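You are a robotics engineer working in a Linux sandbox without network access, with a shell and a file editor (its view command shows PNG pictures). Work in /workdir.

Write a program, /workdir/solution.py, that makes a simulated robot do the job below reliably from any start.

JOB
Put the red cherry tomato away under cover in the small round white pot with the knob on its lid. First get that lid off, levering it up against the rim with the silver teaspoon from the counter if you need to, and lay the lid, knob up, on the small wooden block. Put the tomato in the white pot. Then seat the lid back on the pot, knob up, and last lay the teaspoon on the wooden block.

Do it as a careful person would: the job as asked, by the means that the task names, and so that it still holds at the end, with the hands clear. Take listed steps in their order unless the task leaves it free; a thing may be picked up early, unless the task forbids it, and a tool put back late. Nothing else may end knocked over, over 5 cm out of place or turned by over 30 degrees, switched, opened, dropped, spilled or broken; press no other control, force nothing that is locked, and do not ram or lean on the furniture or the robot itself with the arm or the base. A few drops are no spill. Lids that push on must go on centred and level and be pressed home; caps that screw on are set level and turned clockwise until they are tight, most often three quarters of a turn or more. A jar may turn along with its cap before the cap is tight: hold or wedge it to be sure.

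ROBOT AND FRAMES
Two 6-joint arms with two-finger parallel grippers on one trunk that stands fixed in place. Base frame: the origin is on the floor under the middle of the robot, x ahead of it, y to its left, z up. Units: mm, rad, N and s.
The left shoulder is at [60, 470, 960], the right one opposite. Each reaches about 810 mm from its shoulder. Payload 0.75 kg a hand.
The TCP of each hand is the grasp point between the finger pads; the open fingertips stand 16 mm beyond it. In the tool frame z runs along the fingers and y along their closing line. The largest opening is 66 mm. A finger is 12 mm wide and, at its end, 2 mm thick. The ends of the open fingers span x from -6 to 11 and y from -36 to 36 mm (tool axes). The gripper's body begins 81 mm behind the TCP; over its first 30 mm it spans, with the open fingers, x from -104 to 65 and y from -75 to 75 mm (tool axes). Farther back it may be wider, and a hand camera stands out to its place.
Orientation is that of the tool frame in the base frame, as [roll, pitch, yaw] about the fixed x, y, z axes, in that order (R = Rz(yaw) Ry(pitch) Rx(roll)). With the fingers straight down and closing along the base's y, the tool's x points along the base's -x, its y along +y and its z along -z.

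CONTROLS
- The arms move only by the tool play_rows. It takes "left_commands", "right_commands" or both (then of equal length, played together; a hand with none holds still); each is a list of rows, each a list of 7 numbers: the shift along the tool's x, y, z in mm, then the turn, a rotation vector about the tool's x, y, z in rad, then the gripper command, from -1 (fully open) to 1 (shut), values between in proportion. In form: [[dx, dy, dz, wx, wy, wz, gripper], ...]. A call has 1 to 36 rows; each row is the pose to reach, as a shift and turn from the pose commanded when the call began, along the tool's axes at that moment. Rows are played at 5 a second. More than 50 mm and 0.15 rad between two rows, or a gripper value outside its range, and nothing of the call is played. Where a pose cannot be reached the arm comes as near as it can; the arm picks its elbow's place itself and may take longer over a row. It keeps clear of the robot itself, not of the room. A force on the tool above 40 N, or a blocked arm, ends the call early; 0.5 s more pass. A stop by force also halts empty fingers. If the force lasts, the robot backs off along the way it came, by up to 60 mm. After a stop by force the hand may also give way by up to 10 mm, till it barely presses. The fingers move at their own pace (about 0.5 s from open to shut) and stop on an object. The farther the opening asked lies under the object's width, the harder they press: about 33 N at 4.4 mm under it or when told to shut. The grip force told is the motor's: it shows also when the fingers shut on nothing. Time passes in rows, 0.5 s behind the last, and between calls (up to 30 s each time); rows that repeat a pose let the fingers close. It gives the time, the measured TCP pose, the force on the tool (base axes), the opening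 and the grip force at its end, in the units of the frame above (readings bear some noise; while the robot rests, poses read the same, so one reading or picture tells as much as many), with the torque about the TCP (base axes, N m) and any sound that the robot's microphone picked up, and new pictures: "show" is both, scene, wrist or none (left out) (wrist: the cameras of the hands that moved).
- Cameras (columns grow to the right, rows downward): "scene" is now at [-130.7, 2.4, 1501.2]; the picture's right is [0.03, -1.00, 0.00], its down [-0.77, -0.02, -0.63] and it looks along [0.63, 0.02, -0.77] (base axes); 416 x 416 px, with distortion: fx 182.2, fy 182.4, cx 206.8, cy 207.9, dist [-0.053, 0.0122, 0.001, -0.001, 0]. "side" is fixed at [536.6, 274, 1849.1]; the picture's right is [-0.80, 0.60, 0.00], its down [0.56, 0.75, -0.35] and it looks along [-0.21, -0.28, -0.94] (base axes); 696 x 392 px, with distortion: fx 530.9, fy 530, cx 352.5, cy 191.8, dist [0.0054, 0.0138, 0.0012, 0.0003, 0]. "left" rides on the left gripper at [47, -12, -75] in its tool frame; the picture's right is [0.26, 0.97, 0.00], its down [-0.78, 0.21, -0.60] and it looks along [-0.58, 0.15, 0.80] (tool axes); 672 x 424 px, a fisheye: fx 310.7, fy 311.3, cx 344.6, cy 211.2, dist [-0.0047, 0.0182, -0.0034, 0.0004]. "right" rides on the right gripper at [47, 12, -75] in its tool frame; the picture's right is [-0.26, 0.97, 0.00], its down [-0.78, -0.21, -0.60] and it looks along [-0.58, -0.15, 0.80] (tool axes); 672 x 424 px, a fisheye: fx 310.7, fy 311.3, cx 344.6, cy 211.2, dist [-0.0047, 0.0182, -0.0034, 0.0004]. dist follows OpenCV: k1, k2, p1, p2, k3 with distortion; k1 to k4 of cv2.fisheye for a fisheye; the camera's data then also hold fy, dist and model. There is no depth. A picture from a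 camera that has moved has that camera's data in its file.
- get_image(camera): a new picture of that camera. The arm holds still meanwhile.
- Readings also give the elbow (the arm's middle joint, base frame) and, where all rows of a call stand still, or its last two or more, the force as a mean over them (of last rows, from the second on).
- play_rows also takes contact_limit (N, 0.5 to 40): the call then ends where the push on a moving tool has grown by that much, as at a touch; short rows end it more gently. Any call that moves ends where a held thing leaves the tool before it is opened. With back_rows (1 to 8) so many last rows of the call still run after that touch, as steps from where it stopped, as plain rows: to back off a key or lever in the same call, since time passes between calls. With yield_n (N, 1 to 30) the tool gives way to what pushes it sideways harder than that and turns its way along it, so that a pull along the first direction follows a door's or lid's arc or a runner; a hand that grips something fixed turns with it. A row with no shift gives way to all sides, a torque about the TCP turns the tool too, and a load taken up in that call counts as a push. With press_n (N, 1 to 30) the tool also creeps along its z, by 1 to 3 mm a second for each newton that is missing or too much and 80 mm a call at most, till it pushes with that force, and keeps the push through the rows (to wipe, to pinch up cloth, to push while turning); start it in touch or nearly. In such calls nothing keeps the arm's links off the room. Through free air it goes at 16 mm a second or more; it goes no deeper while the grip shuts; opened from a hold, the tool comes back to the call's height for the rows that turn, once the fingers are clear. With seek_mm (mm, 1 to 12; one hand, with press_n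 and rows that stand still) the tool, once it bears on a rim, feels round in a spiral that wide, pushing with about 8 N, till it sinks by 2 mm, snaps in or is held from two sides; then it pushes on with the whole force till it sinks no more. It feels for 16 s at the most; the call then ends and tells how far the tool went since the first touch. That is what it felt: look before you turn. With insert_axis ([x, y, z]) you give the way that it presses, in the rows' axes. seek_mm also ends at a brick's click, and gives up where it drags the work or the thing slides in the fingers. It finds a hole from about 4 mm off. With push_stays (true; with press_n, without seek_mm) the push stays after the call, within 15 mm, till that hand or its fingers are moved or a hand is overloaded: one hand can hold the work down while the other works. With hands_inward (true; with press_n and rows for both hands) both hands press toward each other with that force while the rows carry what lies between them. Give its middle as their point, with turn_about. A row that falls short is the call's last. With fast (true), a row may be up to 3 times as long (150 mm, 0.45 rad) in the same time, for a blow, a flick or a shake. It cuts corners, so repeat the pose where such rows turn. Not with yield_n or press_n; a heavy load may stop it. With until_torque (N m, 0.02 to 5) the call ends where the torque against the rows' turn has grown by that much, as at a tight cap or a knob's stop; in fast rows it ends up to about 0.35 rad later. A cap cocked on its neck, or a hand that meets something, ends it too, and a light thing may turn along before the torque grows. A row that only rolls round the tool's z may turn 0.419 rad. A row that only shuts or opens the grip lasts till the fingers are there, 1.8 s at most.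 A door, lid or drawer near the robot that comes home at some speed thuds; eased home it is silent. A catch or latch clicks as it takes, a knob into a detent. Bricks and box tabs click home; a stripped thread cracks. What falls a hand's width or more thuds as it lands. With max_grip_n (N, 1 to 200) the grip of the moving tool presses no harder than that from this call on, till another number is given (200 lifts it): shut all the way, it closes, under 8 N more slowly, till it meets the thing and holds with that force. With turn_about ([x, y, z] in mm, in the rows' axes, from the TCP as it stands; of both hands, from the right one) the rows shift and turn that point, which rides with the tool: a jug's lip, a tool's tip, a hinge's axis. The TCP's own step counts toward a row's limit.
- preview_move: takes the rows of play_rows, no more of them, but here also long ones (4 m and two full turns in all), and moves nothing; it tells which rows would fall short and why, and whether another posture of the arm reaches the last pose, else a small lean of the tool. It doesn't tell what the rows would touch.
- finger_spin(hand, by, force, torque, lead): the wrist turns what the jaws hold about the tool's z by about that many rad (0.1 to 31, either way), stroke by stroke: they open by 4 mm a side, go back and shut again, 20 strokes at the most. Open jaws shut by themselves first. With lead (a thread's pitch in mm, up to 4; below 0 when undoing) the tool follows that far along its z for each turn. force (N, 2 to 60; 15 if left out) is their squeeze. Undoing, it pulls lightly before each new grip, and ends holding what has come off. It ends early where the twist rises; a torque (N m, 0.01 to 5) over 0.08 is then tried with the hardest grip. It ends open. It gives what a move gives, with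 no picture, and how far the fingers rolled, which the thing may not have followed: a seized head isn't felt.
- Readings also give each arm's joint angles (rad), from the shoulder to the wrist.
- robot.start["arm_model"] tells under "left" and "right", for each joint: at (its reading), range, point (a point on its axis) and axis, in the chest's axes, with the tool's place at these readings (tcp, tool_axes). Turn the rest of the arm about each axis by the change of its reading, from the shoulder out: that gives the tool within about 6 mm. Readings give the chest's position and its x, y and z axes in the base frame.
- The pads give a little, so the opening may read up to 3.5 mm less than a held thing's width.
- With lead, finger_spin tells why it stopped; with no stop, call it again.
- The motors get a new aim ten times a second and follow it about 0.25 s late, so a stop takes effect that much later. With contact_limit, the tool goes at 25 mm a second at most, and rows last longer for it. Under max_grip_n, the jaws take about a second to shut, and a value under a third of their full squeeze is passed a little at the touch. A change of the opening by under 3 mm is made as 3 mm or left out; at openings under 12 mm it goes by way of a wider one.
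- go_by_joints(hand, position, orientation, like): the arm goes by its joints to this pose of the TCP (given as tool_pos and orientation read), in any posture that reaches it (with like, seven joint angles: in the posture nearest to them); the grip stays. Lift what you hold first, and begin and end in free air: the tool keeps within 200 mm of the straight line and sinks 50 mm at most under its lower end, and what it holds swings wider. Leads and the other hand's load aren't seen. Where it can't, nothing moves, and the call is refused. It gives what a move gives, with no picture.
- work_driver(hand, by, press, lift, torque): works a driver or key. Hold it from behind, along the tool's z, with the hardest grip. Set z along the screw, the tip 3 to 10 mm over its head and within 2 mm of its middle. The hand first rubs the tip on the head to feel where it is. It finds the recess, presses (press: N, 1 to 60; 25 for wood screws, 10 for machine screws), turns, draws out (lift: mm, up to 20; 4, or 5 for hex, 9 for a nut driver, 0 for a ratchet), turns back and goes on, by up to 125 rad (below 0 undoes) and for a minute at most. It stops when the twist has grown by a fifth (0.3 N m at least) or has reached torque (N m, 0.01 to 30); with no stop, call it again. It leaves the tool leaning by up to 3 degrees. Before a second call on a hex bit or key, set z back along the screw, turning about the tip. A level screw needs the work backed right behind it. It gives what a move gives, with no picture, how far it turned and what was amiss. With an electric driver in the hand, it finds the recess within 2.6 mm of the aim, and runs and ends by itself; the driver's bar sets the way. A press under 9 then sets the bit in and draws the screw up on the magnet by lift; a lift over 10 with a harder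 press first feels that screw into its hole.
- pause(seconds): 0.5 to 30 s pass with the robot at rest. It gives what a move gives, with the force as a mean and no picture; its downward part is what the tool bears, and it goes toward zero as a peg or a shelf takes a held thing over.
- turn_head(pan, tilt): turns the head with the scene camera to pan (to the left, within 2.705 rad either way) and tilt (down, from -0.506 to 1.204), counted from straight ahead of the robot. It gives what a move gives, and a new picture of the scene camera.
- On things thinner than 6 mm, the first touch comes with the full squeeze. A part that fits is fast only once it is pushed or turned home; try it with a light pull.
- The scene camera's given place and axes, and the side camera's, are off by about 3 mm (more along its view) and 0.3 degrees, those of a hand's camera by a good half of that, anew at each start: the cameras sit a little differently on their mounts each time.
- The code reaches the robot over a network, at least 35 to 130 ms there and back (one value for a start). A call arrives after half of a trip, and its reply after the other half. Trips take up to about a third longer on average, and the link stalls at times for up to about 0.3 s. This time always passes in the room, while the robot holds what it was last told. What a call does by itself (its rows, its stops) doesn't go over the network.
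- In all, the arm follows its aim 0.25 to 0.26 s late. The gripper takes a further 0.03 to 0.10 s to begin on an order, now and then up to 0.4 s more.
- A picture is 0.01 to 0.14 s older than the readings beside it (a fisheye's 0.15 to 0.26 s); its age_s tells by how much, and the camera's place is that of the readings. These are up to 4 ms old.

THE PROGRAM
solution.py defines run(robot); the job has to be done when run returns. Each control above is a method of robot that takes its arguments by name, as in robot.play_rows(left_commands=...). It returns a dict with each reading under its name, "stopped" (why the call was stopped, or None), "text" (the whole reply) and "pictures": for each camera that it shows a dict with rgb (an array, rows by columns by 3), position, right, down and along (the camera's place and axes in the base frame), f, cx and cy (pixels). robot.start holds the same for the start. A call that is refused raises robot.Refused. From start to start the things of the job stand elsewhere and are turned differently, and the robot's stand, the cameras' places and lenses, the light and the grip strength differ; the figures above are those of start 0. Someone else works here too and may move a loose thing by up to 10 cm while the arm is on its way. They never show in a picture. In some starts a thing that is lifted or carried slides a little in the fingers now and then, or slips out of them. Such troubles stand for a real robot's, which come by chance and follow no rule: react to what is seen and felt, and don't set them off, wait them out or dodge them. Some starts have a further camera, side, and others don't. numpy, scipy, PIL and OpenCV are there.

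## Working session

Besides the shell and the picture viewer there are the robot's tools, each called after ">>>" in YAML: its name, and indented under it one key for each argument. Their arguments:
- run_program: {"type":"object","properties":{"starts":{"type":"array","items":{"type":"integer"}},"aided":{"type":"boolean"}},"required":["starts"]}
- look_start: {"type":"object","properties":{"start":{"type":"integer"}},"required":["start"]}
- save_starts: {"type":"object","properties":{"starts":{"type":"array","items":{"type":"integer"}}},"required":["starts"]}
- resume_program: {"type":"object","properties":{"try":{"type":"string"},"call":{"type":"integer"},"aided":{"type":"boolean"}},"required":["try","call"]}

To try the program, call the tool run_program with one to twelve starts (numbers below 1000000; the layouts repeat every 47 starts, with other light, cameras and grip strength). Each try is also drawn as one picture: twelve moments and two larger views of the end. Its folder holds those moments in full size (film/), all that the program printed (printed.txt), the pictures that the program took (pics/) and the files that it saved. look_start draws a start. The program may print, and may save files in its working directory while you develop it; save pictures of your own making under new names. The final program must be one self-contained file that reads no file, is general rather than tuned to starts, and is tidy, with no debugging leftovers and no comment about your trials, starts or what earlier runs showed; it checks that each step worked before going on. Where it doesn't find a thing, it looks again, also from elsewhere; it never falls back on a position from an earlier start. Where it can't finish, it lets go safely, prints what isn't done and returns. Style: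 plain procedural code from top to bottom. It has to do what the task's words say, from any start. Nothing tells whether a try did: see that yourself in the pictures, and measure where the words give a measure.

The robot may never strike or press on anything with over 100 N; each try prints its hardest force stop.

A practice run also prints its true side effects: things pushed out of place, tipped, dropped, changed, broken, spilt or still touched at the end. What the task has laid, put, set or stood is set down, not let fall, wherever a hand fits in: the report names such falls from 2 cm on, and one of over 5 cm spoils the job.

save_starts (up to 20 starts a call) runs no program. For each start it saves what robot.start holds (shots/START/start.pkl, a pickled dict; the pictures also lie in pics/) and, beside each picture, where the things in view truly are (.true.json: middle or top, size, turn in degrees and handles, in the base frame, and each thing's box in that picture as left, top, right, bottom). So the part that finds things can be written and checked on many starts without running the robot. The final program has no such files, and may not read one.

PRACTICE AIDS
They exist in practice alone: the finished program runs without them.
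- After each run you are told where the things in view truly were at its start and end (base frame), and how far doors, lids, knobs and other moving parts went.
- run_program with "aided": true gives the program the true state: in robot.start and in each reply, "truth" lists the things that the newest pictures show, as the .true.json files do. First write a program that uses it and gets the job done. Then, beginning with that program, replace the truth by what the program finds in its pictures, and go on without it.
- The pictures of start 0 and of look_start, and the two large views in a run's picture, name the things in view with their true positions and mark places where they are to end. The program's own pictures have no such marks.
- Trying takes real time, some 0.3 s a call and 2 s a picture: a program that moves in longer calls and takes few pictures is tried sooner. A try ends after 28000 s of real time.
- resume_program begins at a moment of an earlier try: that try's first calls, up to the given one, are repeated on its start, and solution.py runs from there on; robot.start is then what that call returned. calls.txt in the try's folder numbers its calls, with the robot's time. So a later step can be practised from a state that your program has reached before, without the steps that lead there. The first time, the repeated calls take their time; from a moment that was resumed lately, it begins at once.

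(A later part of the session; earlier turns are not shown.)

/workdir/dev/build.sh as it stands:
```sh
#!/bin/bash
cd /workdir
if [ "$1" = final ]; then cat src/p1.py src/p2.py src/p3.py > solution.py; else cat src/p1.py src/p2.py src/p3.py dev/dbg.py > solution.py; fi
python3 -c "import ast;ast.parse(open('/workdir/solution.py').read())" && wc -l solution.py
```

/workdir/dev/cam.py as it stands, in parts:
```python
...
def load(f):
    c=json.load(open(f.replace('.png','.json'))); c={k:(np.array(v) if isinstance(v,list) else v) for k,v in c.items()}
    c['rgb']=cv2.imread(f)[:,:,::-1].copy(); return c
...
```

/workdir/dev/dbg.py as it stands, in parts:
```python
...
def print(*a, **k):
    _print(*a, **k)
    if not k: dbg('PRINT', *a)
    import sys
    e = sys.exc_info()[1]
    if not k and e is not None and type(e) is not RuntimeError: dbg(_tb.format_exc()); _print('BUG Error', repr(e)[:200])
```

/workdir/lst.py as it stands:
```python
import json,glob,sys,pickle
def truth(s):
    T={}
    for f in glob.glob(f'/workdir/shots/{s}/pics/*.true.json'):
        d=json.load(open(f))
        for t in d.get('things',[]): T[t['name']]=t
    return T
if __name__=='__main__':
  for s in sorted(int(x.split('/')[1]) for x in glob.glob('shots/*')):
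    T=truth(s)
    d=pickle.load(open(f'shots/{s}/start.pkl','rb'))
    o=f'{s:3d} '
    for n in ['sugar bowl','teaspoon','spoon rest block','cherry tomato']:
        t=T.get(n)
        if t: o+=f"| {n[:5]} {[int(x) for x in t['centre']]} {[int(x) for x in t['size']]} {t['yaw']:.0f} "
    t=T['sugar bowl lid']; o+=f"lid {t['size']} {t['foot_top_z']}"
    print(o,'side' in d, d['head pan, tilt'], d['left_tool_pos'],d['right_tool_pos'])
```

>>> run_program:
  starts: [145,147,153,143,150,158]
  aided: true

```text
start 145: the program ran to its end; ended at 636 s after 206 calls; force stops 0; side effects: none; picture: runs/023_start145/film.png
truly, at the start (base frame, mm): sugar bowl lid middle [490.0, 97.0, 991.0], turned -90.0 degrees; spoon rest block middle [465.0, 238.0, 935.0], turned 54.0 degrees; cherry tomato middle [401.0, -230.0, 929.0], turned -51.0 degrees; sugar bowl middle [490.0, 97.0, 947.0], turned -90.0 degrees; teaspoon middle [405.0, 44.0, 918.0], turned -95.0 degrees
truly, at the end (base frame, mm): sugar bowl lid middle [491.0, 96.0, 991.0], turned -90.0 degrees; spoon rest block middle [467.0, 237.0, 935.0], turned 55.0 degrees; cherry tomato middle [401.0, -230.0, 929.0], turned -51.0 degrees; sugar bowl middle [490.0, 97.0, 947.0], turned -90.0 degrees; teaspoon middle [471.0, 243.0, 958.0], turned 55.0 degrees; front right burner knob middle [278.0, 620.0, 855.0], turned to 0.0 degrees (shut 0.0, open 180.0); back right burner knob middle [278.0, 720.0, 855.0], turned to 0.0 degrees (shut 0.0, open 180.0)
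truly, parts that move: front right burner knob turns from 0 (shut) to 180 (open) degrees: 0 at the start, 0 to 0 on the way, 0 at the end; back right burner knob turns from 0 (shut) to 180 (open) degrees: 0 at the start, 0 to 0 on the way, 0 at the end; wide chest top drawer slides from 0 (shut) to 418 (open) mm: 0 at the start, 0 to 0 on the way, 0 at the end; wide chest middle drawer slides from 0 (shut) to 418 (open) mm: 0 at the start, 0 to 0 on the way, 0 at the end
lay: the left arm was stopped: induced drop
ROUND [462.0, 237.0, 958.0] 0 251.0
lay: the left arm was stopped: induced drop
ROUND [465.0, 239.0, 957.0] 179 524.9
lay: the left arm was stopped: induced drop
ROUND [471.0, 243.0, 958.0] 0 630.3

start 147: the program ran to its end; ended at 355 s after 173 calls; force stops 0; side effects: none; picture: runs/023_start147/film.png
truly, at the start (base frame, mm): sugar bowl lid middle [540.0, 75.0, 991.0], turned -90.0 degrees; spoon rest block middle [495.0, 233.0, 935.0], turned 1.0 degrees; cherry tomato middle [551.0, -139.0, 929.0], turned 4.0 degrees; sugar bowl middle [540.0, 75.0, 947.0], turned -90.0 degrees; teaspoon middle [476.0, -61.0, 918.0], turned 104.0 degrees; canister lid middle [700.0, -135.0, 1042.0], turned -90.0 degrees
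truly, at the end (base frame, mm): sugar bowl lid middle [541.0, 71.0, 991.0], turned -87.0 degrees; spoon rest block middle [496.0, 229.0, 935.0], turned 2.0 degrees; cherry tomato middle [551.0, -139.0, 929.0], turned 4.0 degrees; sugar bowl middle [541.0, 71.0, 947.0], turned -87.0 degrees; teaspoon middle [496.0, 230.0, 958.0], turned 2.0 degrees; front right burner knob middle [328.0, 520.0, 855.0], turned to 0.0 degrees (shut 0.0, open 180.0); back right burner knob middle [328.0, 620.0, 855.0], turned to 0.0 degrees (shut 0.0, open 180.0)
truly, parts that move: front right burner knob turns from 0 (shut) to 180 (open) degrees: 0 at the start, 0 to 0 on the way, 0 at the end; back right burner knob turns from 0 (shut) to 180 (open) degrees: 0 at the start, 0 to 0 on the way, 0 at the end; wide chest top drawer slides from 0 (shut) to 418 (open) mm: 0 at the start, 0 to 0 on the way, 0 at the end; wide chest middle drawer slides from 0 (shut) to 418 (open) mm: 0 at the start, 0 to 0 on the way, 0 at the end
lay: the left arm was stopped: induced drop
lay: the fingers have missed the spoon
ROUND [497.0, 234.0, 957.0] 179 139.2
lay: the left arm was stopped: induced drop
ROUND [499.0, 231.0, 958.0] 0 249.7
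lay: the left arm was stopped: induced drop
ROUND [496.0, 230.0, 958.0] 0 350.2

start 153: the program ran to its end; ended at 775 s after 236 calls; force stops 0; side effects: none; picture: runs/023_start153/film.png
truly, at the start (base frame, mm): sugar bowl lid middle [440.0, 131.0, 991.0], turned -90.0 degrees; spoon rest block middle [400.0, 272.0, 935.0], turned -108.0 degrees; cherry tomato middle [493.0, -69.0, 929.0], turned 171.0 degrees; sugar bowl middle [440.0, 131.0, 947.0], turned -90.0 degrees; teaspoon middle [380.0, -27.0, 918.0], turned -140.0 degrees; front right burner knob middle [228.0, 570.0, 855.0], turned to 0.0 degrees (shut 0.0, open 180.0)
truly, at the end (base frame, mm): sugar bowl lid middle [442.0, 132.0, 991.0], turned -91.0 degrees; spoon rest block middle [408.0, 271.0, 935.0], turned -106.0 degrees; cherry tomato middle [493.0, -69.0, 929.0], turned 171.0 degrees; sugar bowl middle [442.0, 132.0, 947.0], turned -91.0 degrees; teaspoon middle [405.0, 270.0, 957.0], turned -107.0 degrees; front right burner knob middle [228.0, 570.0, 855.0], turned to 0.0 degrees (shut 0.0, open 180.0); back right burner knob middle [228.0, 670.0, 855.0], turned to 0.0 degrees (shut 0.0, open 180.0)
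truly, parts that move: front right burner knob turns from 0 (shut) to 180 (open) degrees: 0 at the start, 0 to 0 on the way, 0 at the end; back right burner knob turns from 0 (shut) to 180 (open) degrees: 0 at the start, 0 to 0 on the way, 0 at the end; wide chest top drawer slides from 0 (shut) to 418 (open) mm: 0 at the start, 0 to 0 on the way, 0 at the end; wide chest middle drawer slides from 0 (shut) to 418 (open) mm: 0 at the start, 0 to 0 on the way, 0 at the end
lay: the left arm was stopped: induced drop
ROUND [397.0, 271.0, 958.0] 0 279.3
lay: the left arm was stopped: induced drop
ROUND [393.0, 238.0, 957.0] 179 503.7
lay: the left arm was stopped: induced drop
ROUND [405.0, 270.0, 957.0] 179 768.8

start 143: the program ran to its end; ended at 518 s after 179 calls; force stops 0; side effects: none; picture: runs/023_start143/film.png
truly, at the start (base frame, mm): sugar bowl lid middle [440.0, 38.0, 991.0], turned -90.0 degrees; spoon rest block middle [367.0, 261.0, 935.0], turned -21.0 degrees; cherry tomato middle [409.0, -138.0, 929.0], turned 37.0 degrees; sugar bowl middle [440.0, 38.0, 947.0], turned -90.0 degrees; teaspoon middle [335.0, 1.0, 918.0], turned -78.0 degrees; canister lid middle [600.0, -171.0, 1042.0], turned -90.0 degrees
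truly, at the end (base frame, mm): sugar bowl lid middle [440.0, 38.0, 991.0], turned -90.0 degrees; spoon rest block middle [366.0, 252.0, 935.0], turned -21.0 degrees; cherry tomato middle [409.0, -138.0, 929.0], turned 37.0 degrees; sugar bowl middle [440.0, 38.0, 947.0], turned -90.0 degrees; teaspoon middle [367.0, 251.0, 958.0], turned 159.0 degrees; front right burner knob middle [228.0, 570.0, 855.0], turned to 0.0 degrees (shut 0.0, open 180.0); back right burner knob middle [228.0, 670.0, 855.0], turned to 0.0 degrees (shut 0.0, open 180.0); canister lid middle [600.0, -171.0, 1042.0], turned -90.0 degrees
truly, parts that move: front right burner knob turns from 0 (shut) to 180 (open) degrees: 0 at the start, 0 to 0 on the way, 0 at the end; back right burner knob turns from 0 (shut) to 180 (open) degrees: 0 at the start, 0 to 0 on the way, 0 at the end; wide chest top drawer slides from 0 (shut) to 418 (open) mm: 0 at the start, 0 to 0 on the way, 0 at the end; wide chest middle drawer slides from 0 (shut) to 418 (open) mm: 0 at the start, 0 to 0 on the way, 0 at the end
lay: the left arm was stopped: induced drop
ROUND [367.0, 257.0, 958.0] 0 88.8
lay: the left arm was stopped: induced drop
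ROUND [371.0, 254.0, 958.0] 0 350.4
lay: the left arm was stopped: induced drop
ROUND [367.0, 251.0, 958.0] 0 513.7

start 150: the program ran to its end; ended at 513 s after 200 calls; force stops 0; side effects: none; picture: runs/023_start150/film.png
truly, at the start (base frame, mm): sugar bowl lid middle [490.0, 74.0, 991.0], turned -90.0 degrees; spoon rest block middle [469.0, 257.0, 935.0], turned -101.0 degrees; cherry tomato middle [481.0, -192.0, 929.0], turned 168.0 degrees; sugar bowl middle [490.0, 74.0, 947.0], turned -90.0 degrees; teaspoon middle [439.0, -44.0, 918.0], turned -175.0 degrees; canister lid middle [650.0, -136.0, 1042.0], turned -90.0 degrees; salt crock middle [650.0, -136.0, 974.0], turned -90.0 degrees
truly, at the end (base frame, mm): sugar bowl lid middle [490.0, 74.0, 991.0], turned -90.0 degrees; spoon rest block middle [465.0, 255.0, 935.0], turned -101.0 degrees; cherry tomato middle [481.0, -192.0, 929.0], turned 168.0 degrees; sugar bowl middle [490.0, 73.0, 947.0], turned -90.0 degrees; teaspoon middle [466.0, 257.0, 958.0], turned 78.0 degrees; front right burner knob middle [278.0, 570.0, 855.0], turned to 0.0 degrees (shut 0.0, open 180.0); back right burner knob middle [278.0, 670.0, 855.0], turned to 0.0 degrees (shut 0.0, open 180.0)
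truly, parts that move: front right burner knob turns from 0 (shut) to 180 (open) degrees: 0 at the start, 0 to 0 on the way, 0 at the end; back right burner knob turns from 0 (shut) to 180 (open) degrees: 0 at the start, 0 to 0 on the way, 0 at the end; wide chest top drawer slides from 0 (shut) to 418 (open) mm: 0 at the start, 0 to 0 on the way, 0 at the end; wide chest middle drawer slides from 0 (shut) to 418 (open) mm: 0 at the start, 0 to 0 on the way, 0 at the end
lay: the left arm was stopped: induced drop
ROUND [463.0, 257.0, 958.0] 0 89.3
lay: the left arm was stopped: induced drop
lay: the spoon has slipped out of the fingers
ROUND [463.0, 256.0, 958.0] 0 408.9
lay: the left arm was stopped: induced drop
ROUND [466.0, 257.0, 958.0] 0 506.4

start 158: the program ran to its end; ended at 513 s after 217 calls; force stops 0; side effects: none; picture: runs/023_start158/film.png
truly, at the start (base frame, mm): sugar bowl lid middle [440.0, 52.0, 991.0], turned -90.0 degrees; spoon rest block middle [370.0, 234.0, 935.0], turned -163.0 degrees; cherry tomato middle [404.0, -281.0, 929.0], turned 63.0 degrees; sugar bowl middle [440.0, 52.0, 947.0], turned -90.0 degrees; teaspoon middle [354.0, -37.0, 918.0], turned -168.0 degrees; canister lid middle [600.0, -158.0, 1042.0], turned -90.0 degrees; salt crock middle [600.0, -158.0, 974.0], turned -90.0 degrees
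truly, at the end (base frame, mm): sugar bowl lid middle [440.0, 52.0, 991.0], turned -90.0 degrees; spoon rest block middle [386.0, 199.0, 935.0], turned -163.0 degrees; cherry tomato middle [404.0, -281.0, 929.0], turned 63.0 degrees; sugar bowl middle [440.0, 52.0, 947.0], turned -90.0 degrees; teaspoon middle [387.0, 199.0, 958.0], turned 17.0 degrees; front right burner knob middle [228.0, 570.0, 855.0], turned to 0.0 degrees (shut 0.0, open 180.0); back right burner knob middle [228.0, 670.0, 855.0], turned to 0.0 degrees (shut 0.0, open 180.0); canister lid middle [600.0, -158.0, 1042.0], turned -90.0 degrees
truly, parts that move: front right burner knob turns from 0 (shut) to 180 (open) degrees: 0 at the start, 0 to 0 on the way, 0 at the end; back right burner knob turns from 0 (shut) to 180 (open) degrees: 0 at the start, 0 to 0 on the way, 0 at the end; wide chest top drawer slides from 0 (shut) to 418 (open) mm: 0 at the start, 0 to 0 on the way, 0 at the end; wide chest middle drawer slides from 0 (shut) to 418 (open) mm: 0 at the start, 0 to 0 on the way, 0 at the end
lay: the left arm was stopped: stopped in row 5 (left hand): the held thing left the tool; the commanded pose is now the measured one
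lay: the left arm was stopped: induced drop
ROUND [372.0, 229.0, 958.0] 0 152.9
aside: the left arm was stopped: stopped in row 8 (left hand): the held thing left the tool; the commanded pose is now the measured one
aside: the left arm was stopped: stopped in row 8 (left hand): the held thing left the tool; the commanded pose is now the measured one
lay: the left arm was stopped: induced drop
ROUND [379.0, 201.0, 957.0] 178 397.0
lay: the left arm was stopped: induced drop
ROUND [387.0, 199.0, 958.0] 0 506.8
```

```bash
cd /workdir; python3 - <<'E'
import pickle,numpy as np
for s in (158,153,143):
    D=pickle.load(open(f'runs/023_start{s}/log.pkl','rb')); last=None
    for i,v in enumerate(D['views']):
        t=v['truth'].get('spoon rest block')
        if t and last is not None and np.linalg.norm(np.array(t['centre'])-last)>2.5: print(s,i,v['call'],last,t['centre'],v['truth']['teaspoon']['centre'])
        if t: last=np.array(t['centre'])
E
grep -h "FALLEN" runs/023_*/dbg.txt | cut -c1-150; tail -qn1 runs/023_*/dbg.txt | cut -c1-40
```

```text
158 16 63 [370. 234. 935.] [373.0, 227.0, 935.0] [372.0, 229.0, 958.0]
158 19 78 [373. 227. 935.] [376.0, 221.0, 935.0] [375.0, 229.0, 958.0]
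158 22 93 [376. 221. 935.] [379.0, 215.0, 935.0] [377.0, 229.0, 958.0]
158 25 102 [379. 215. 935.] [383.0, 207.0, 935.0] [380.0, 229.0, 983.0]
158 44 159 [383. 207. 935.] [385.0, 201.0, 935.0] [379.0, 201.0, 957.0]
158 47 168 [385. 201. 935.] [387.0, 196.0, 935.0] [379.0, 200.0, 983.0]
158 61 215 [387. 196. 935.] [386.0, 199.0, 935.0] [387.0, 199.0, 958.0]
153 27 81 [400. 272. 935.] [396.0, 273.0, 935.0] [397.0, 271.0, 958.0]
153 30 90 [396. 273. 935.] [403.0, 270.0, 935.0] [399.0, 270.0, 983.0]
153 51 148 [403. 271. 935.] [406.0, 270.0, 935.0] [356.0, 184.0, 968.0]
153 55 158 [407. 272. 935.] [404.0, 273.0, 935.0] [393.0, 238.0, 957.0]
153 59 168 [404. 273. 935.] [410.0, 271.0, 935.0] [395.0, 237.0, 984.0]
143 13 41 [367. 261. 935.] [366.0, 256.0, 935.0] [367.0, 257.0, 958.0]
143 60 177 [367. 255. 935.] [366.0, 252.0, 935.0] [367.0, 251.0, 958.0]
[ 95] FALLEN spoon 3.09 (array([439., 185., 945.]), 24, 'err [-0.8  3.3  2.6] tt24 -0deg', 24)
[ 48] FALLEN spoon 1.75 (array([420., 157., 949.]), 41, 'err [-3.9 -0.6  5.4] tt154 -1deg', 154)
[128] FALLEN spoon 1.94 (array([397., 158., 940.]), 25, 'err [-2.3  2.3  2.1] tt160 2deg', 160)
[100] FALLEN spoon 0.90 (array([433., 125., 940.]), 52, 'err [  2.4 -16.4  -6.5] tt87 176deg', 87)
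[ 59] FALLEN spoon 2.94 (array([357., 201., 949.]), 28, 'err [6.  0.5 1.2] tt28 -1deg', 28)
[213] FALLEN spoon 1.05 (array([365., 187., 945.]), 31, 'err [4.3 1.5 3.6] tt158 1deg', 158)
[179] END 518.4 cpu 261 {'left': array([
[206] END 636.5 cpu 427 {'left': array([
[173] END 355.4 cpu 45 {'left': array([ 
[200] END 512.9 cpu 243 {'left': array([
[236] END 775.4 cpu 560 {'left': array([
[217] END 512.9 cpu 90 {'left': array([ 
```

```bash
cd /workdir; awk -F'[][]' '$2+0>=54 && $2+0<=103' runs/023_start158/dbg.txt | grep -v "  pot  \|tomato" | cut -c1-175 | head -90
```

```text
[ 55]   move left n37 to [448.  226.8 995.8] e [ 0.4  0.  -0.3] dq [ 1  4 -5 -1  4  5] s [ 1  1 -1 -1  1 -1] F [-14.   8.  -5.]
[ 56] VIEW 14 left [448.4 226.9 995.5] lean 1
[ 56]    HOLD spoon q0.93 s0.50 grip pt [ 3.2 -1.  16.6] up [ 0.012 -0.013 -1.   ] tilt 1.0 at [445.3 224.9 976.9] err [0.3 2.8 0.4] tt1 -0deg w 10.0
[ 56]    block  q0.86 s0.42 at [367.4 237.2 915. ] err [-2.6  3.3 -0. ] 0deg 
[ 57]   move left n5 to [370.3 239.5 995.5] e [-0.1  0.2  0.3] dq [ 0 -2  2  1 -1  5] s [-1 -1  1 -1 -1 -1] F [14. -8.  3.]
[ 58] VIEW 15 left [370.2 239.7 995.8] lean 1
[ 58]    HOLD spoon q0.93 s0.49 grip pt [ 4.3 -0.7 15.9] up [ 0.002  0.022 -1.   ] tilt 2.2 at [366.2 237.3 977.9] err [-1.8  3.5  0.4] tt1 0deg w 10.0
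[ 58]    block  q0.88 s0.36 at [367.3 237.1 914.9] err [-2.6  3.1 -0.1] 0deg 
[ 58] SET_DOWN
[ 58] TOUCH_DOWN left
[ 59]   move left n5 to [371.4 238.4 968.8] e [1.  0.7 4.3] dq [ 3 -9 -3  1  2  2] s [-1  1  1  1 -1 -1] F [-0.  0. 13.]
[ 60]   fingers left 30 -> 29.4 f 0.0
[ 61]   move left n5 to [372.4 239.  998.7] e [-0.2  0.3  0.6] dq [ 1 -2  1 -1  0  3] s [-1 -1 -1  1  1 -1] F [ 0. -1. -8.]
[ 62]   move left n4 to [ 337.3  226.3 1073.5] e [0.8 0.2 0.3] dq [ 2  0 -1  0 -2  3] s [-1 -1 -1  1  1 -1] F [ 2. -1. -8.]
[ 63] VIEW 16 left [ 338.1  226.5 1073.8] lean 1
[ 63]    spoon  q0.95 s0.88 at [370.4 232.  955. ] err [-1.6  3.   0.5] 0deg 
[ 63]    block  q0.95 s0.73 at [370. 230. 915.] err [-3.  3. -0.] 0deg 
[ 63] ROUND
[ 63] PICK_UP spoon block
[ 63] CHOOSE spoon block 0.19 left lean 0 world 0 pad [0. 0. 0.] q [-0.65  0.34  1.49 -0.    1.31 -0.95]
[ 64]   fingers left 30 -> 30.0 f 0.1
[ 65]   move left n1 to [ 337.1  221.4 1072. ] e [ 0.9 -0.9  0.7] dq [ 1  1 -4 -2 -2  2] s [-1  1 -1 -1 -1  1] F [-9.  9. -6.]
[ 66] VIEW 17 left [ 338.1  220.5 1072.8] lean 0
[ 66]    spoon  q0.95 s1.00 at [370.4 231.7 955. ] err [-1.6  2.7  0.5] 0deg 
[ 66]    block  q0.94 s0.72 at [370.2 229.9 914.9] err [-2.8  2.9 -0.1] 0deg 
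[ 67]   move left n4 to [ 372.5  232.3 1007. ] e [ 0.1 -0.5  1.4] dq [ 1 -3 -1 -5 -2 -3] s [ 1  1  1 -1 -1  1] F [ 1. -1.  6.]
[ 68] VIEW 18 left [ 372.7  231.8 1008.4] lean 0
[ 68]    spoon  q0.98 s0.83 at [370.5 231.6 955. ] err [-1.5  2.6  0.5] 0deg 
[ 68]    block  q0.87 s0.40 at [370.3 229.8 914.8] err [-2.7  2.8 -0.2] 0deg 
[ 68] TOUCH_DOWN left
[ 69]   move left n8 to [372.4 232.2 968. ] e [0.1 0.  5.8] dq [ -1 -11  -5   2   6  -2] s [-1  1  1  1 -1  1] F [ 4. -4. 18.]
[ 70]   fingers left 0 -> 9.6 f 22.9
[ 71]    STOPPED stopped in row 8 (left hand): the held thing left the tool; the commanded pose is now the measured one | clock: 167.6 left_tool_pos: [377.3, 229.2, 994.9] lef
[ 71] PRINT aside: the left arm was stopped: stopped in row 8 (left hand): the held thing left the tool; the commanded pose is now the measured one
[ 71] RECOVER
[ 72]   fingers left 20 -> 20.0 f 0.1
[ 73]   move left n6 to [ 372.6  233.9 1032.4] e [ 0.1 -0.5  7.1] dq [ -2 -16  -3   2  -4  -1] s [-1 -1 -1  1  1  1] F [ 1. -0. -9.]
[ 75] VIEWS_AROUND
[ 76]   move left n11 to [ 290.   451.2 1155. ] e [ 0.4 -0.4  1.3] dq [ 0  0 -5 -2  1 -4] s [ 1 -1 -1 -1  1  1] F [ 4. -1. -4.]
[ 78] VIEW 19 scene
[ 78]    block  q0.98 s1.00 at [370.4 229.7 914.8] err [-5.6  8.7 -0.2] -1deg 
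[ 78]    spoon  q0.92 s1.00 at [371.2 233.3 954.8] err [-3.8  4.3  0.3] 0deg 
[ 78] PICK_UP spoon block
[ 78] CHOOSE spoon block 0.19 left lean 0 world 0 pad [0. 0. 0.] q [-0.65  0.34  1.49  0.    1.31 -0.97]
[ 79]   fingers left 30 -> 30.0 f 0.1
[ 80]   move left n11 to [ 338.   222.3 1071.8] e [-0.   0.3  1.5] dq [ 0 -5  1  0 -2  7] s [-1  1 -1  1 -1 -1] F [-9. 10. -6.]
[ 81] VIEW 20 left [ 337.9  222.6 1073.3] lean 0
[ 81]    spoon  q0.94 s1.00 at [373.9 232.5 954.8] err [-1.1  3.5  0.3] 0deg 
[ 81]    block  q0.94 s0.75 at [370.3 229.7 914.8] err [-5.7  8.7 -0.2] -1deg REJECTED
[ 81]    block  q0.94 s0.75 at [373.6 223.7 914.8] err [-2.4  2.7 -0.2] -0deg 
[ 82]   move left n4 to [ 375.7  232.9 1006.8] e [ 0.8 -0.1  0.4] dq [ 1 -2  2  0 -6  1] s [ 1  1  1 -1 -1  1] F [-2. -1.  4.]
[ 83] VIEW 21 left [ 376.5  232.8 1007.2] lean 0
[ 83]    spoon  q0.96 s0.83 at [373.7 232.3 954.8] err [-1.3  3.3  0.3] 0deg 
[ 83]    block  q0.88 s0.40 at [373.5 223.6 914.8] err [-2.5  2.6 -0.2] -0deg 
[ 83] TOUCH_DOWN left
[ 84]   move left n7 to [375.6 232.8 967.8] e [ 1.3 -0.7  5.7] dq [  1  -5 -13  -1  10   1] s [ 1  1  1 -1 -1  1] F [ 5. -4. 19.]
[ 85]   fingers left 0 -> 10.0 f 21.8
[ 86]    STOPPED stopped in row 8 (left hand): the held thing left the tool; the commanded pose is now the measured one | clock: 196.0 left_tool_pos: [381.9, 229.2, 993.3] lef
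[ 86] PRINT aside: the left arm was stopped: stopped in row 8 (left hand): the held thing left the tool; the commanded pose is now the measured one
[ 86] RECOVER
[ 87]   fingers left 20 -> 20.0 f 0.1
[ 88]   move left n6 to [ 377.2  233.6 1030.3] e [-0.1  0.8  9.5] dq [  2 -17  -9  -1   6   5] s [ 1 -1 -1 -1  1  1] F [ 0. -1. -7.]
[ 90] VIEWS_AROUND
[ 91]   move left n11 to [ 290.   451.2 1155. ] e [ 0.4 -0.2  0.6] dq [-4  1 -3  4  1 -8] s [ 1 -1 -1  1  1  1] F [ 1. -2. -6.]
[ 93] VIEW 22 scene
[ 93]    block  q0.97 s1.00 at [373.7 223.5 914.8] err [-5.2  8.5 -0.2] -0deg 
[ 93]    spoon  q0.88 s1.00 at [372.  232.2 954.8] err [-5.   3.2  0.3] 0deg 
[ 93] PICK_UP spoon block
[ 93] CHOOSE spoon block 0.20 left lean 0 world 0 pad [0. 0. 0.] q [-0.65  0.34  1.48 -0.    1.31 -1.  ]
[ 94]   fingers left 30 -> 30.0 f 0.0
[ 95]   move left n12 to [ 339.2  220.1 1071.8] e [-0.3 -0.3  1.1] dq [-2 -1 -2  2  2  1] s [-1  1 -1  1 -1 -1] F [-9. 10. -5.]
[ 96] VIEW 23 left [ 338.8  219.8 1072.9] lean 0
[ 96]    spoon  q0.93 s1.00 at [375.4 232.  954.8] err [-1.6  3.   0.3] -0deg 
[ 96]    block  q0.93 s0.74 at [373.6 223.4 914.7] err [-5.4  8.4 -0.3] -0deg REJECTED
[ 96]    block  q0.93 s0.74 at [376.3 217.1 914.7] err [-2.7  2.1 -0.3] -0deg 
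[ 97]   move left n4 to [ 377.4  232.5 1006.8] e [-0.7 -0.7 -0.8] dq [-3 -3  6  0 -8 -1] s [ 1  1  1 -1 -1  1] F [-3.  2.  2.]
[ 98] VIEW 24 left [ 376.7  231.7 1006. ] lean 0
[ 98]    spoon  q0.98 s0.84 at [375.3 231.6 954.8] err [-1.7  2.6  0.3] -0deg 
[ 98]    block  q0.89 s0.43 at [376.3 217.  914.7] err [-2.7  2.  -0.3] -0deg 
[ 98] TOUCH_DOWN left
[ 99]   move left n7 to [377.3 232.3 967.8] e [-0.4 -0.3  5.5] dq [-1 -9 -6 -1  8  0] s [ 1  1  1 -1 -1  1] F [ 4. -4. 19.]
[100]   fingers left 0 -> 9.6 f 22.7
[101]   move left n5 to [378.4 233.2 998.8] e [ 0.3  0.  -0.3] dq [ 2  2 -2 -3  2  4] s [ 1 -1 -1 -1  1  1] F [ 1. -1. -8.]
[102] VIEW 25 left [378.7 233.2 998.4] lean 1
[102]    HOLD spoon q0.93 s0.49 grip pt [ 0.7 -1.1 15.9] up [-0.002  0.005 -1.   ] tilt 0.8 at [378.6 231.8 980.5] err [-1.4  2.9  1. ] 0deg w 9.6
[102] PUT_ASIDE
```

```bash
cd /workdir; awk 'length>120 {print FILENAME": "FNR": "length}' src/*.py; python3 -m pyflakes --version 2>&1 | head -1; dev/build.sh; timeout 500 python3 dev/mock.py 0,3,6,10,17 0 0 | cut -c1-300
```

```text
python3.13: No module named pyflakes
1446 solution.py
0 3 6 10 17 
```

>>> run_program:
  starts: [20,21,22,23,24,25,26,27,28,29]
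  aided: true

```text
start 20: the program ran to its end; ended at 246 s after 134 calls; force stops 0; side effects: none; picture: runs/024_start20/film.png
truly, at the start (base frame, mm): sugar bowl lid middle [399.0, 150.0, 991.0], turned -90.0 degrees; spoon rest block middle [425.0, 299.0, 935.0], turned -146.0 degrees; cherry tomato middle [362.0, -73.0, 929.0], turned 159.0 degrees; sugar bowl middle [399.0, 150.0, 947.0], turned -90.0 degrees; teaspoon middle [358.0, 36.0, 918.0], turned 171.0 degrees; front right burner knob middle [228.0, 620.0, 855.0], turned to 0.0 degrees (shut 0.0, open 180.0)
truly, at the end (base frame, mm): sugar bowl lid middle [401.0, 151.0, 991.0], turned -93.0 degrees; spoon rest block middle [445.0, 280.0, 935.0], turned -140.0 degrees; cherry tomato middle [395.0, 154.0, 937.0], turned 179.0 degrees; sugar bowl middle [400.0, 150.0, 947.0], turned -91.0 degrees; teaspoon middle [441.0, 283.0, 958.0], turned 40.0 degrees; front right burner knob middle [228.0, 620.0, 855.0], turned to 0.0 degrees (shut 0.0, open 180.0); back right burner knob middle [228.0, 720.0, 855.0], turned to 0.0 degrees (shut 0.0, open 180.0)
truly, parts that move: front right burner knob turns from 0 (shut) to 180 (open) degrees: 0 at the start, 0 to 0 on the way, 0 at the end; back right burner knob turns from 0 (shut) to 180 (open) degrees: 0 at the start, 0 to 0 on the way, 0 at the end; wide chest top drawer slides from 0 (shut) to 418 (open) mm: 0 at the start, 0 to 0 on the way, 0 at the end; wide chest middle drawer slides from 0 (shut) to 418 (open) mm: 0 at the start, 0 to 0 on the way, 0 at the end
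laying the teaspoon on the block: the fingers have missed the spoon
laying the teaspoon on the block: the spoon does not lie well on the block

start 21: the program ran to its end; ended at 180 s after 97 calls; force stops 0; side effects: none; picture: runs/024_start21/film.png
truly, at the start (base frame, mm): sugar bowl lid middle [440.0, 113.0, 991.0], turned -90.0 degrees; spoon rest block middle [455.0, 298.0, 935.0], turned -118.0 degrees; cherry tomato middle [432.0, -275.0, 929.0], turned -97.0 degrees; sugar bowl middle [440.0, 113.0, 947.0], turned -90.0 degrees; teaspoon middle [350.0, -22.0, 918.0], turned 129.0 degrees
truly, at the end (base frame, mm): sugar bowl lid middle [440.0, 113.0, 991.0], turned -96.0 degrees; spoon rest block middle [461.0, 295.0, 935.0], turned -118.0 degrees; cherry tomato middle [438.0, 103.0, 936.0], turned -13.0 degrees; sugar bowl middle [440.0, 113.0, 947.0], turned -90.0 degrees; teaspoon middle [462.0, 296.0, 958.0], turned -119.0 degrees; front right burner knob middle [228.0, 620.0, 855.0], turned to 0.0 degrees (shut 0.0, open 180.0); back right burner knob middle [228.0, 720.0, 855.0], turned to 0.0 degrees (shut 0.0, open 180.0)
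truly, parts that move: front right burner knob turns from 0 (shut) to 180 (open) degrees: 0 at the start, 0 to 0 on the way, 0 at the end; back right burner knob turns from 0 (shut) to 180 (open) degrees: 0 at the start, 0 to 0 on the way, 0 at the end; wide chest top drawer slides from 0 (shut) to 418 (open) mm: 0 at the start, 0 to 0 on the way, 0 at the end

start 22: the program ran to its end; ended at 243 s after 116 calls; force stops 0; side effects: none; picture: runs/024_start22/film.png
truly, at the start (base frame, mm): sugar bowl lid middle [540.0, -7.0, 991.0], turned -90.0 degrees; spoon rest block middle [527.0, 186.0, 935.0], turned 27.0 degrees; cherry tomato middle [578.0, -353.0, 929.0], turned 121.0 degrees; sugar bowl middle [540.0, -7.0, 947.0], turned -90.0 degrees; teaspoon middle [482.0, -107.0, 918.0], turned 176.0 degrees
truly, at the end (base frame, mm): sugar bowl lid middle [539.0, -8.0, 991.0], turned -91.0 degrees; spoon rest block middle [527.0, 185.0, 935.0], turned 27.0 degrees; cherry tomato middle [530.0, -17.0, 936.0], turned 83.0 degrees; sugar bowl middle [540.0, -7.0, 947.0], turned -90.0 degrees; teaspoon middle [531.0, 186.0, 958.0], turned 26.0 degrees; front right burner knob middle [328.0, 520.0, 855.0], turned to 0.0 degrees (shut 0.0, open 180.0); back right burner knob middle [328.0, 620.0, 855.0], turned to 0.0 degrees (shut 0.0, open 180.0)
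truly, parts that move: front right burner knob turns from 0 (shut) to 180 (open) degrees: 0 at the start, 0 to 0 on the way, 0 at the end; back right burner knob turns from 0 (shut) to 180 (open) degrees: 0 at the start, 0 to 0 on the way, 0 at the end; wide chest top drawer slides from 0 (shut) to 418 (open) mm: 0 at the start, 0 to 0 on the way, 0 at the end; wide chest middle drawer slides from 0 (shut) to 418 (open) mm: 0 at the start, 0 to 0 on the way, 0 at the end

start 23: the program ran to its end; ended at 244 s after 119 calls; force stops 0; side effects: none; picture: runs/024_start23/film.png
truly, at the start (base frame, mm): sugar bowl lid middle [402.0, 50.0, 991.0], turned -90.0 degrees; spoon rest block middle [373.0, 232.0, 935.0], turned -66.0 degrees; cherry tomato middle [397.0, -257.0, 929.0], turned 113.0 degrees; sugar bowl middle [402.0, 50.0, 947.0], turned -90.0 degrees; teaspoon middle [341.0, -92.0, 918.0], turned -137.0 degrees; canister lid middle [562.0, -159.0, 1042.0], turned -90.0 degrees
truly, at the end (base frame, mm): sugar bowl lid middle [402.0, 50.0, 991.0], turned -81.0 degrees; spoon rest block middle [370.0, 231.0, 935.0], turned -65.0 degrees; cherry tomato middle [413.0, 64.0, 938.0], turned 140.0 degrees; sugar bowl middle [402.0, 49.0, 947.0], turned -90.0 degrees; teaspoon middle [370.0, 231.0, 958.0], turned 114.0 degrees; front right burner knob middle [228.0, 520.0, 855.0], turned to 0.0 degrees (shut 0.0, open 180.0); back right burner knob middle [228.0, 620.0, 855.0], turned to 0.0 degrees (shut 0.0, open 180.0); canister lid middle [562.0, -159.0, 1042.0], turned -90.0 degrees; salt crock middle [562.0, -159.0, 974.0], turned -90.0 degrees
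truly, parts that move: front right burner knob turns from 0 (shut) to 180 (open) degrees: 0 at the start, 0 to 0 on the way, 0 at the end; back right burner knob turns from 0 (shut) to 180 (open) degrees: 0 at the start, 0 to 0 on the way, 0 at the end; wide chest top drawer slides from 0 (shut) to 418 (open) mm: 0 at the start, 0 to 0 on the way, 0 at the end

start 24: the program ran to its end; ended at 993 s after 291 calls; force stops 0; side effects: none; picture: runs/024_start24/film.png
truly, at the start (base frame, mm): sugar bowl lid middle [540.0, 180.0, 991.0], turned -90.0 degrees; spoon rest block middle [511.0, 320.0, 935.0], turned 123.0 degrees; cherry tomato middle [575.0, 45.0, 929.0], turned 28.0 degrees; sugar bowl middle [540.0, 180.0, 947.0], turned -90.0 degrees; teaspoon middle [458.0, 19.0, 918.0], turned -164.0 degrees
truly, at the end (base frame, mm): sugar bowl lid middle [541.0, 180.0, 991.0], turned -83.0 degrees; spoon rest block middle [511.0, 320.0, 935.0], turned 123.0 degrees; cherry tomato middle [542.0, 178.0, 937.0], turned -1.0 degrees; sugar bowl middle [541.0, 180.0, 947.0], turned -92.0 degrees; teaspoon middle [507.0, 109.0, 918.0], turned -161.0 degrees; front right burner knob middle [328.0, 620.0, 855.0], turned to 0.0 degrees (shut 0.0, open 180.0); back right burner knob middle [328.0, 720.0, 855.0], turned to 0.0 degrees (shut 0.0, open 180.0)
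truly, parts that move: front right burner knob turns from 0 (shut) to 180 (open) degrees: 0 at the start, 0 to 0 on the way, 0 at the end; back right burner knob turns from 0 (shut) to 180 (open) degrees: 0 at the start, 0 to 0 on the way, 0 at the end; wide chest top drawer slides from 0 (shut) to 418 (open) mm: 0 at the start, 0 to 0 on the way, 0 at the end; wide chest middle drawer slides from 0 (shut) to 418 (open) mm: 0 at the start, 0 to 0 on the way, 0 at the end
laying the teaspoon on the block: the spoon is not where it was
laying the teaspoon on the block: the fingers have missed the spoon
laying the teaspoon on the block: the left arm was stopped: stopped in row 7 (left hand): the held thing left the tool; the commanded pose is now the measured one
laying the teaspoon on the block: the fingers have missed the spoon
laying the teaspoon on the block: the fingers have missed the spoon
laying the teaspoon on the block: the fingers have missed the spoon
not done: laying the teaspoon on the block

start 25: the program ran to its end; ended at 311 s after 159 calls; force stops 0; side effects: none; picture: runs/024_start25/film.png
truly, at the start (base frame, mm): sugar bowl lid middle [540.0, 65.0, 991.0], turned -90.0 degrees; spoon rest block middle [521.0, 248.0, 935.0], turned -70.0 degrees; cherry tomato middle [526.0, -255.0, 929.0], turned -175.0 degrees; sugar bowl middle [540.0, 65.0, 947.0], turned -90.0 degrees; teaspoon middle [460.0, -55.0, 918.0], turned 146.0 degrees
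truly, at the end (base frame, mm): sugar bowl lid middle [541.0, 65.0, 991.0], turned -84.0 degrees; spoon rest block middle [517.0, 247.0, 935.0], turned -70.0 degrees; cherry tomato middle [552.0, 63.0, 937.0], turned 124.0 degrees; sugar bowl middle [540.0, 64.0, 947.0], turned -90.0 degrees; teaspoon middle [520.0, 245.0, 958.0], turned -71.0 degrees; front right burner knob middle [328.0, 570.0, 855.0], turned to 0.0 degrees (shut 0.0, open 180.0); back right burner knob middle [328.0, 670.0, 855.0], turned to 0.0 degrees (shut 0.0, open 180.0)
truly, parts that move: front right burner knob turns from 0 (shut) to 180 (open) degrees: 0 at the start, 0 to 0 on the way, 0 at the end; back right burner knob turns from 0 (shut) to 180 (open) degrees: 0 at the start, 0 to 0 on the way, 0 at the end; wide chest top drawer slides from 0 (shut) to 418 (open) mm: 0 at the start, 0 to 0 on the way, 0 at the end
laying the teaspoon on the block: the left arm was stopped: stopped in row 10 (left hand): the held thing left the tool; the commanded pose is now the measured one

start 26: the program ran to its end; ended at 233 s after 117 calls; force stops 0; side effects: none; picture: runs/024_start26/film.png
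truly, at the start (base frame, mm): sugar bowl lid middle [540.0, -6.0, 991.0], turned -90.0 degrees; spoon rest block middle [510.0, 195.0, 935.0], turned -133.0 degrees; cherry tomato middle [464.0, -320.0, 929.0], turned 86.0 degrees; sugar bowl middle [540.0, -6.0, 947.0], turned -90.0 degrees; teaspoon middle [432.0, -111.0, 918.0], turned 79.0 degrees
truly, at the end (base frame, mm): sugar bowl lid middle [540.0, -7.0, 991.0], turned -89.0 degrees; spoon rest block middle [513.0, 192.0, 935.0], turned -133.0 degrees; cherry tomato middle [555.0, 7.0, 939.0], turned 114.0 degrees; sugar bowl middle [540.0, -6.0, 947.0], turned -90.0 degrees; teaspoon middle [513.0, 190.0, 958.0], turned -142.0 degrees; front right burner knob middle [328.0, 520.0, 855.0], turned to 0.0 degrees (shut 0.0, open 180.0); back right burner knob middle [328.0, 620.0, 855.0], turned to 0.0 degrees (shut 0.0, open 180.0)
truly, parts that move: front right burner knob turns from 0 (shut) to 180 (open) degrees: 0 at the start, 0 to 0 on the way, 0 at the end; back right burner knob turns from 0 (shut) to 180 (open) degrees: 0 at the start, 0 to 0 on the way, 0 at the end; wide chest top drawer slides from 0 (shut) to 418 (open) mm: 0 at the start, 0 to 0 on the way, 0 at the end

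start 27: the program ran to its end; ended at 353 s after 166 calls; force stops 0; side effects: none; picture: runs/024_start27/film.png
truly, at the start (base frame, mm): sugar bowl lid middle [540.0, -14.0, 991.0], turned -90.0 degrees; spoon rest block middle [554.0, 231.0, 935.0], turned 7.0 degrees; cherry tomato middle [501.0, -156.0, 929.0], turned -48.0 degrees; sugar bowl middle [540.0, -14.0, 947.0], turned -90.0 degrees; teaspoon middle [450.0, -84.0, 918.0], turned -90.0 degrees
truly, at the end (base frame, mm): sugar bowl lid middle [540.0, -15.0, 991.0], turned -89.0 degrees; spoon rest block middle [554.0, 232.0, 935.0], turned 7.0 degrees; cherry tomato middle [549.0, 1.0, 938.0], turned -20.0 degrees; sugar bowl middle [540.0, -14.0, 947.0], turned -90.0 degrees; teaspoon middle [560.0, 232.0, 958.0], turned -3.0 degrees; front right burner knob middle [328.0, 520.0, 855.0], turned to 0.0 degrees (shut 0.0, open 180.0); back right burner knob middle [328.0, 620.0, 855.0], turned to 0.0 degrees (shut 0.0, open 180.0)
truly, parts that move: front right burner knob turns from 0 (shut) to 180 (open) degrees: 0 at the start, 0 to 0 on the way, 0 at the end; back right burner knob turns from 0 (shut) to 180 (open) degrees: 0 at the start, 0 to 0 on the way, 0 at the end; wide chest top drawer slides from 0 (shut) to 418 (open) mm: 0 at the start, 0 to 0 on the way, 0 at the end
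laying the lid on the block: the lid is not where it was

start 28: the program ran to its end; ended at 317 s after 154 calls; force stops 0; side effects: none; picture: runs/024_start28/film.png
truly, at the start (base frame, mm): sugar bowl lid middle [512.0, 150.0, 991.0], turned -90.0 degrees; spoon rest block middle [505.0, 337.0, 935.0], turned -7.0 degrees; cherry tomato middle [387.0, -210.0, 929.0], turned 114.0 degrees; sugar bowl middle [512.0, 150.0, 947.0], turned -90.0 degrees; teaspoon middle [414.0, 91.0, 918.0], turned -105.0 degrees
truly, at the end (base frame, mm): sugar bowl lid middle [518.0, 150.0, 991.0], turned -56.0 degrees; spoon rest block middle [505.0, 330.0, 935.0], turned -7.0 degrees; cherry tomato middle [518.0, 148.0, 937.0], turned 151.0 degrees; sugar bowl middle [517.0, 150.0, 947.0], turned -92.0 degrees; teaspoon middle [506.0, 331.0, 958.0], turned -8.0 degrees; front right burner knob middle [278.0, 620.0, 855.0], turned to 0.0 degrees (shut 0.0, open 180.0); back right burner knob middle [278.0, 720.0, 855.0], turned to 0.0 degrees (shut 0.0, open 180.0)
truly, parts that move: front right burner knob turns from 0 (shut) to 180 (open) degrees: 0 at the start, 0 to 0 on the way, 0 at the end; back right burner knob turns from 0 (shut) to 180 (open) degrees: 0 at the start, 0 to 0 on the way, 0 at the end; wide chest top drawer slides from 0 (shut) to 418 (open) mm: 0 at the start, 0 to 0 on the way, 0 at the end; wide chest middle drawer slides from 0 (shut) to 418 (open) mm: 0 at the start, 0 to 0 on the way, 0 at the end
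seating the lid on the pot: the left arm was stopped: stopped in row 6 (left hand): the held thing left the tool; the commanded pose is now the measured one

start 29: the program ran to its end; ended at 288 s after 132 calls; force stops 0; side effects: none; picture: runs/024_start29/film.png
truly, at the start (base frame, mm): sugar bowl lid middle [540.0, -26.0, 991.0], turned -90.0 degrees; spoon rest block middle [482.0, 135.0, 935.0], turned -35.0 degrees; cherry tomato middle [589.0, -171.0, 929.0], turned 26.0 degrees; sugar bowl middle [540.0, -26.0, 947.0], turned -90.0 degrees; teaspoon middle [437.0, -145.0, 918.0], turned -51.0 degrees; front right burner knob middle [328.0, 420.0, 855.0], turned to 0.0 degrees (shut 0.0, open 180.0)
truly, at the end (base frame, mm): sugar bowl lid middle [542.0, -25.0, 991.0], turned -48.0 degrees; spoon rest block middle [482.0, 135.0, 935.0], turned -35.0 degrees; cherry tomato middle [553.0, -14.0, 937.0], turned 46.0 degrees; sugar bowl middle [541.0, -25.0, 947.0], turned -90.0 degrees; teaspoon middle [484.0, 134.0, 958.0], turned -26.0 degrees; front right burner knob middle [328.0, 420.0, 855.0], turned to 0.0 degrees (shut 0.0, open 180.0); back right burner knob middle [328.0, 520.0, 855.0], turned to 0.0 degrees (shut 0.0, open 180.0)
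truly, parts that move: front right burner knob turns from 0 (shut) to 180 (open) degrees: 0 at the start, 0 to 0 on the way, 0 at the end; back right burner knob turns from 0 (shut) to 180 (open) degrees: 0 at the start, 0 to 0 on the way, 0 at the end; wide chest top drawer slides from 0 (shut) to 418 (open) mm: 0 at the start, 0 to 0 on the way, 0 at the end; wide chest middle drawer slides from 0 (shut) to 418 (open) mm: 0 at the start, 0 to 0 on the way, 0 at the end
seating the lid on the pot: the lid is not where it was
```

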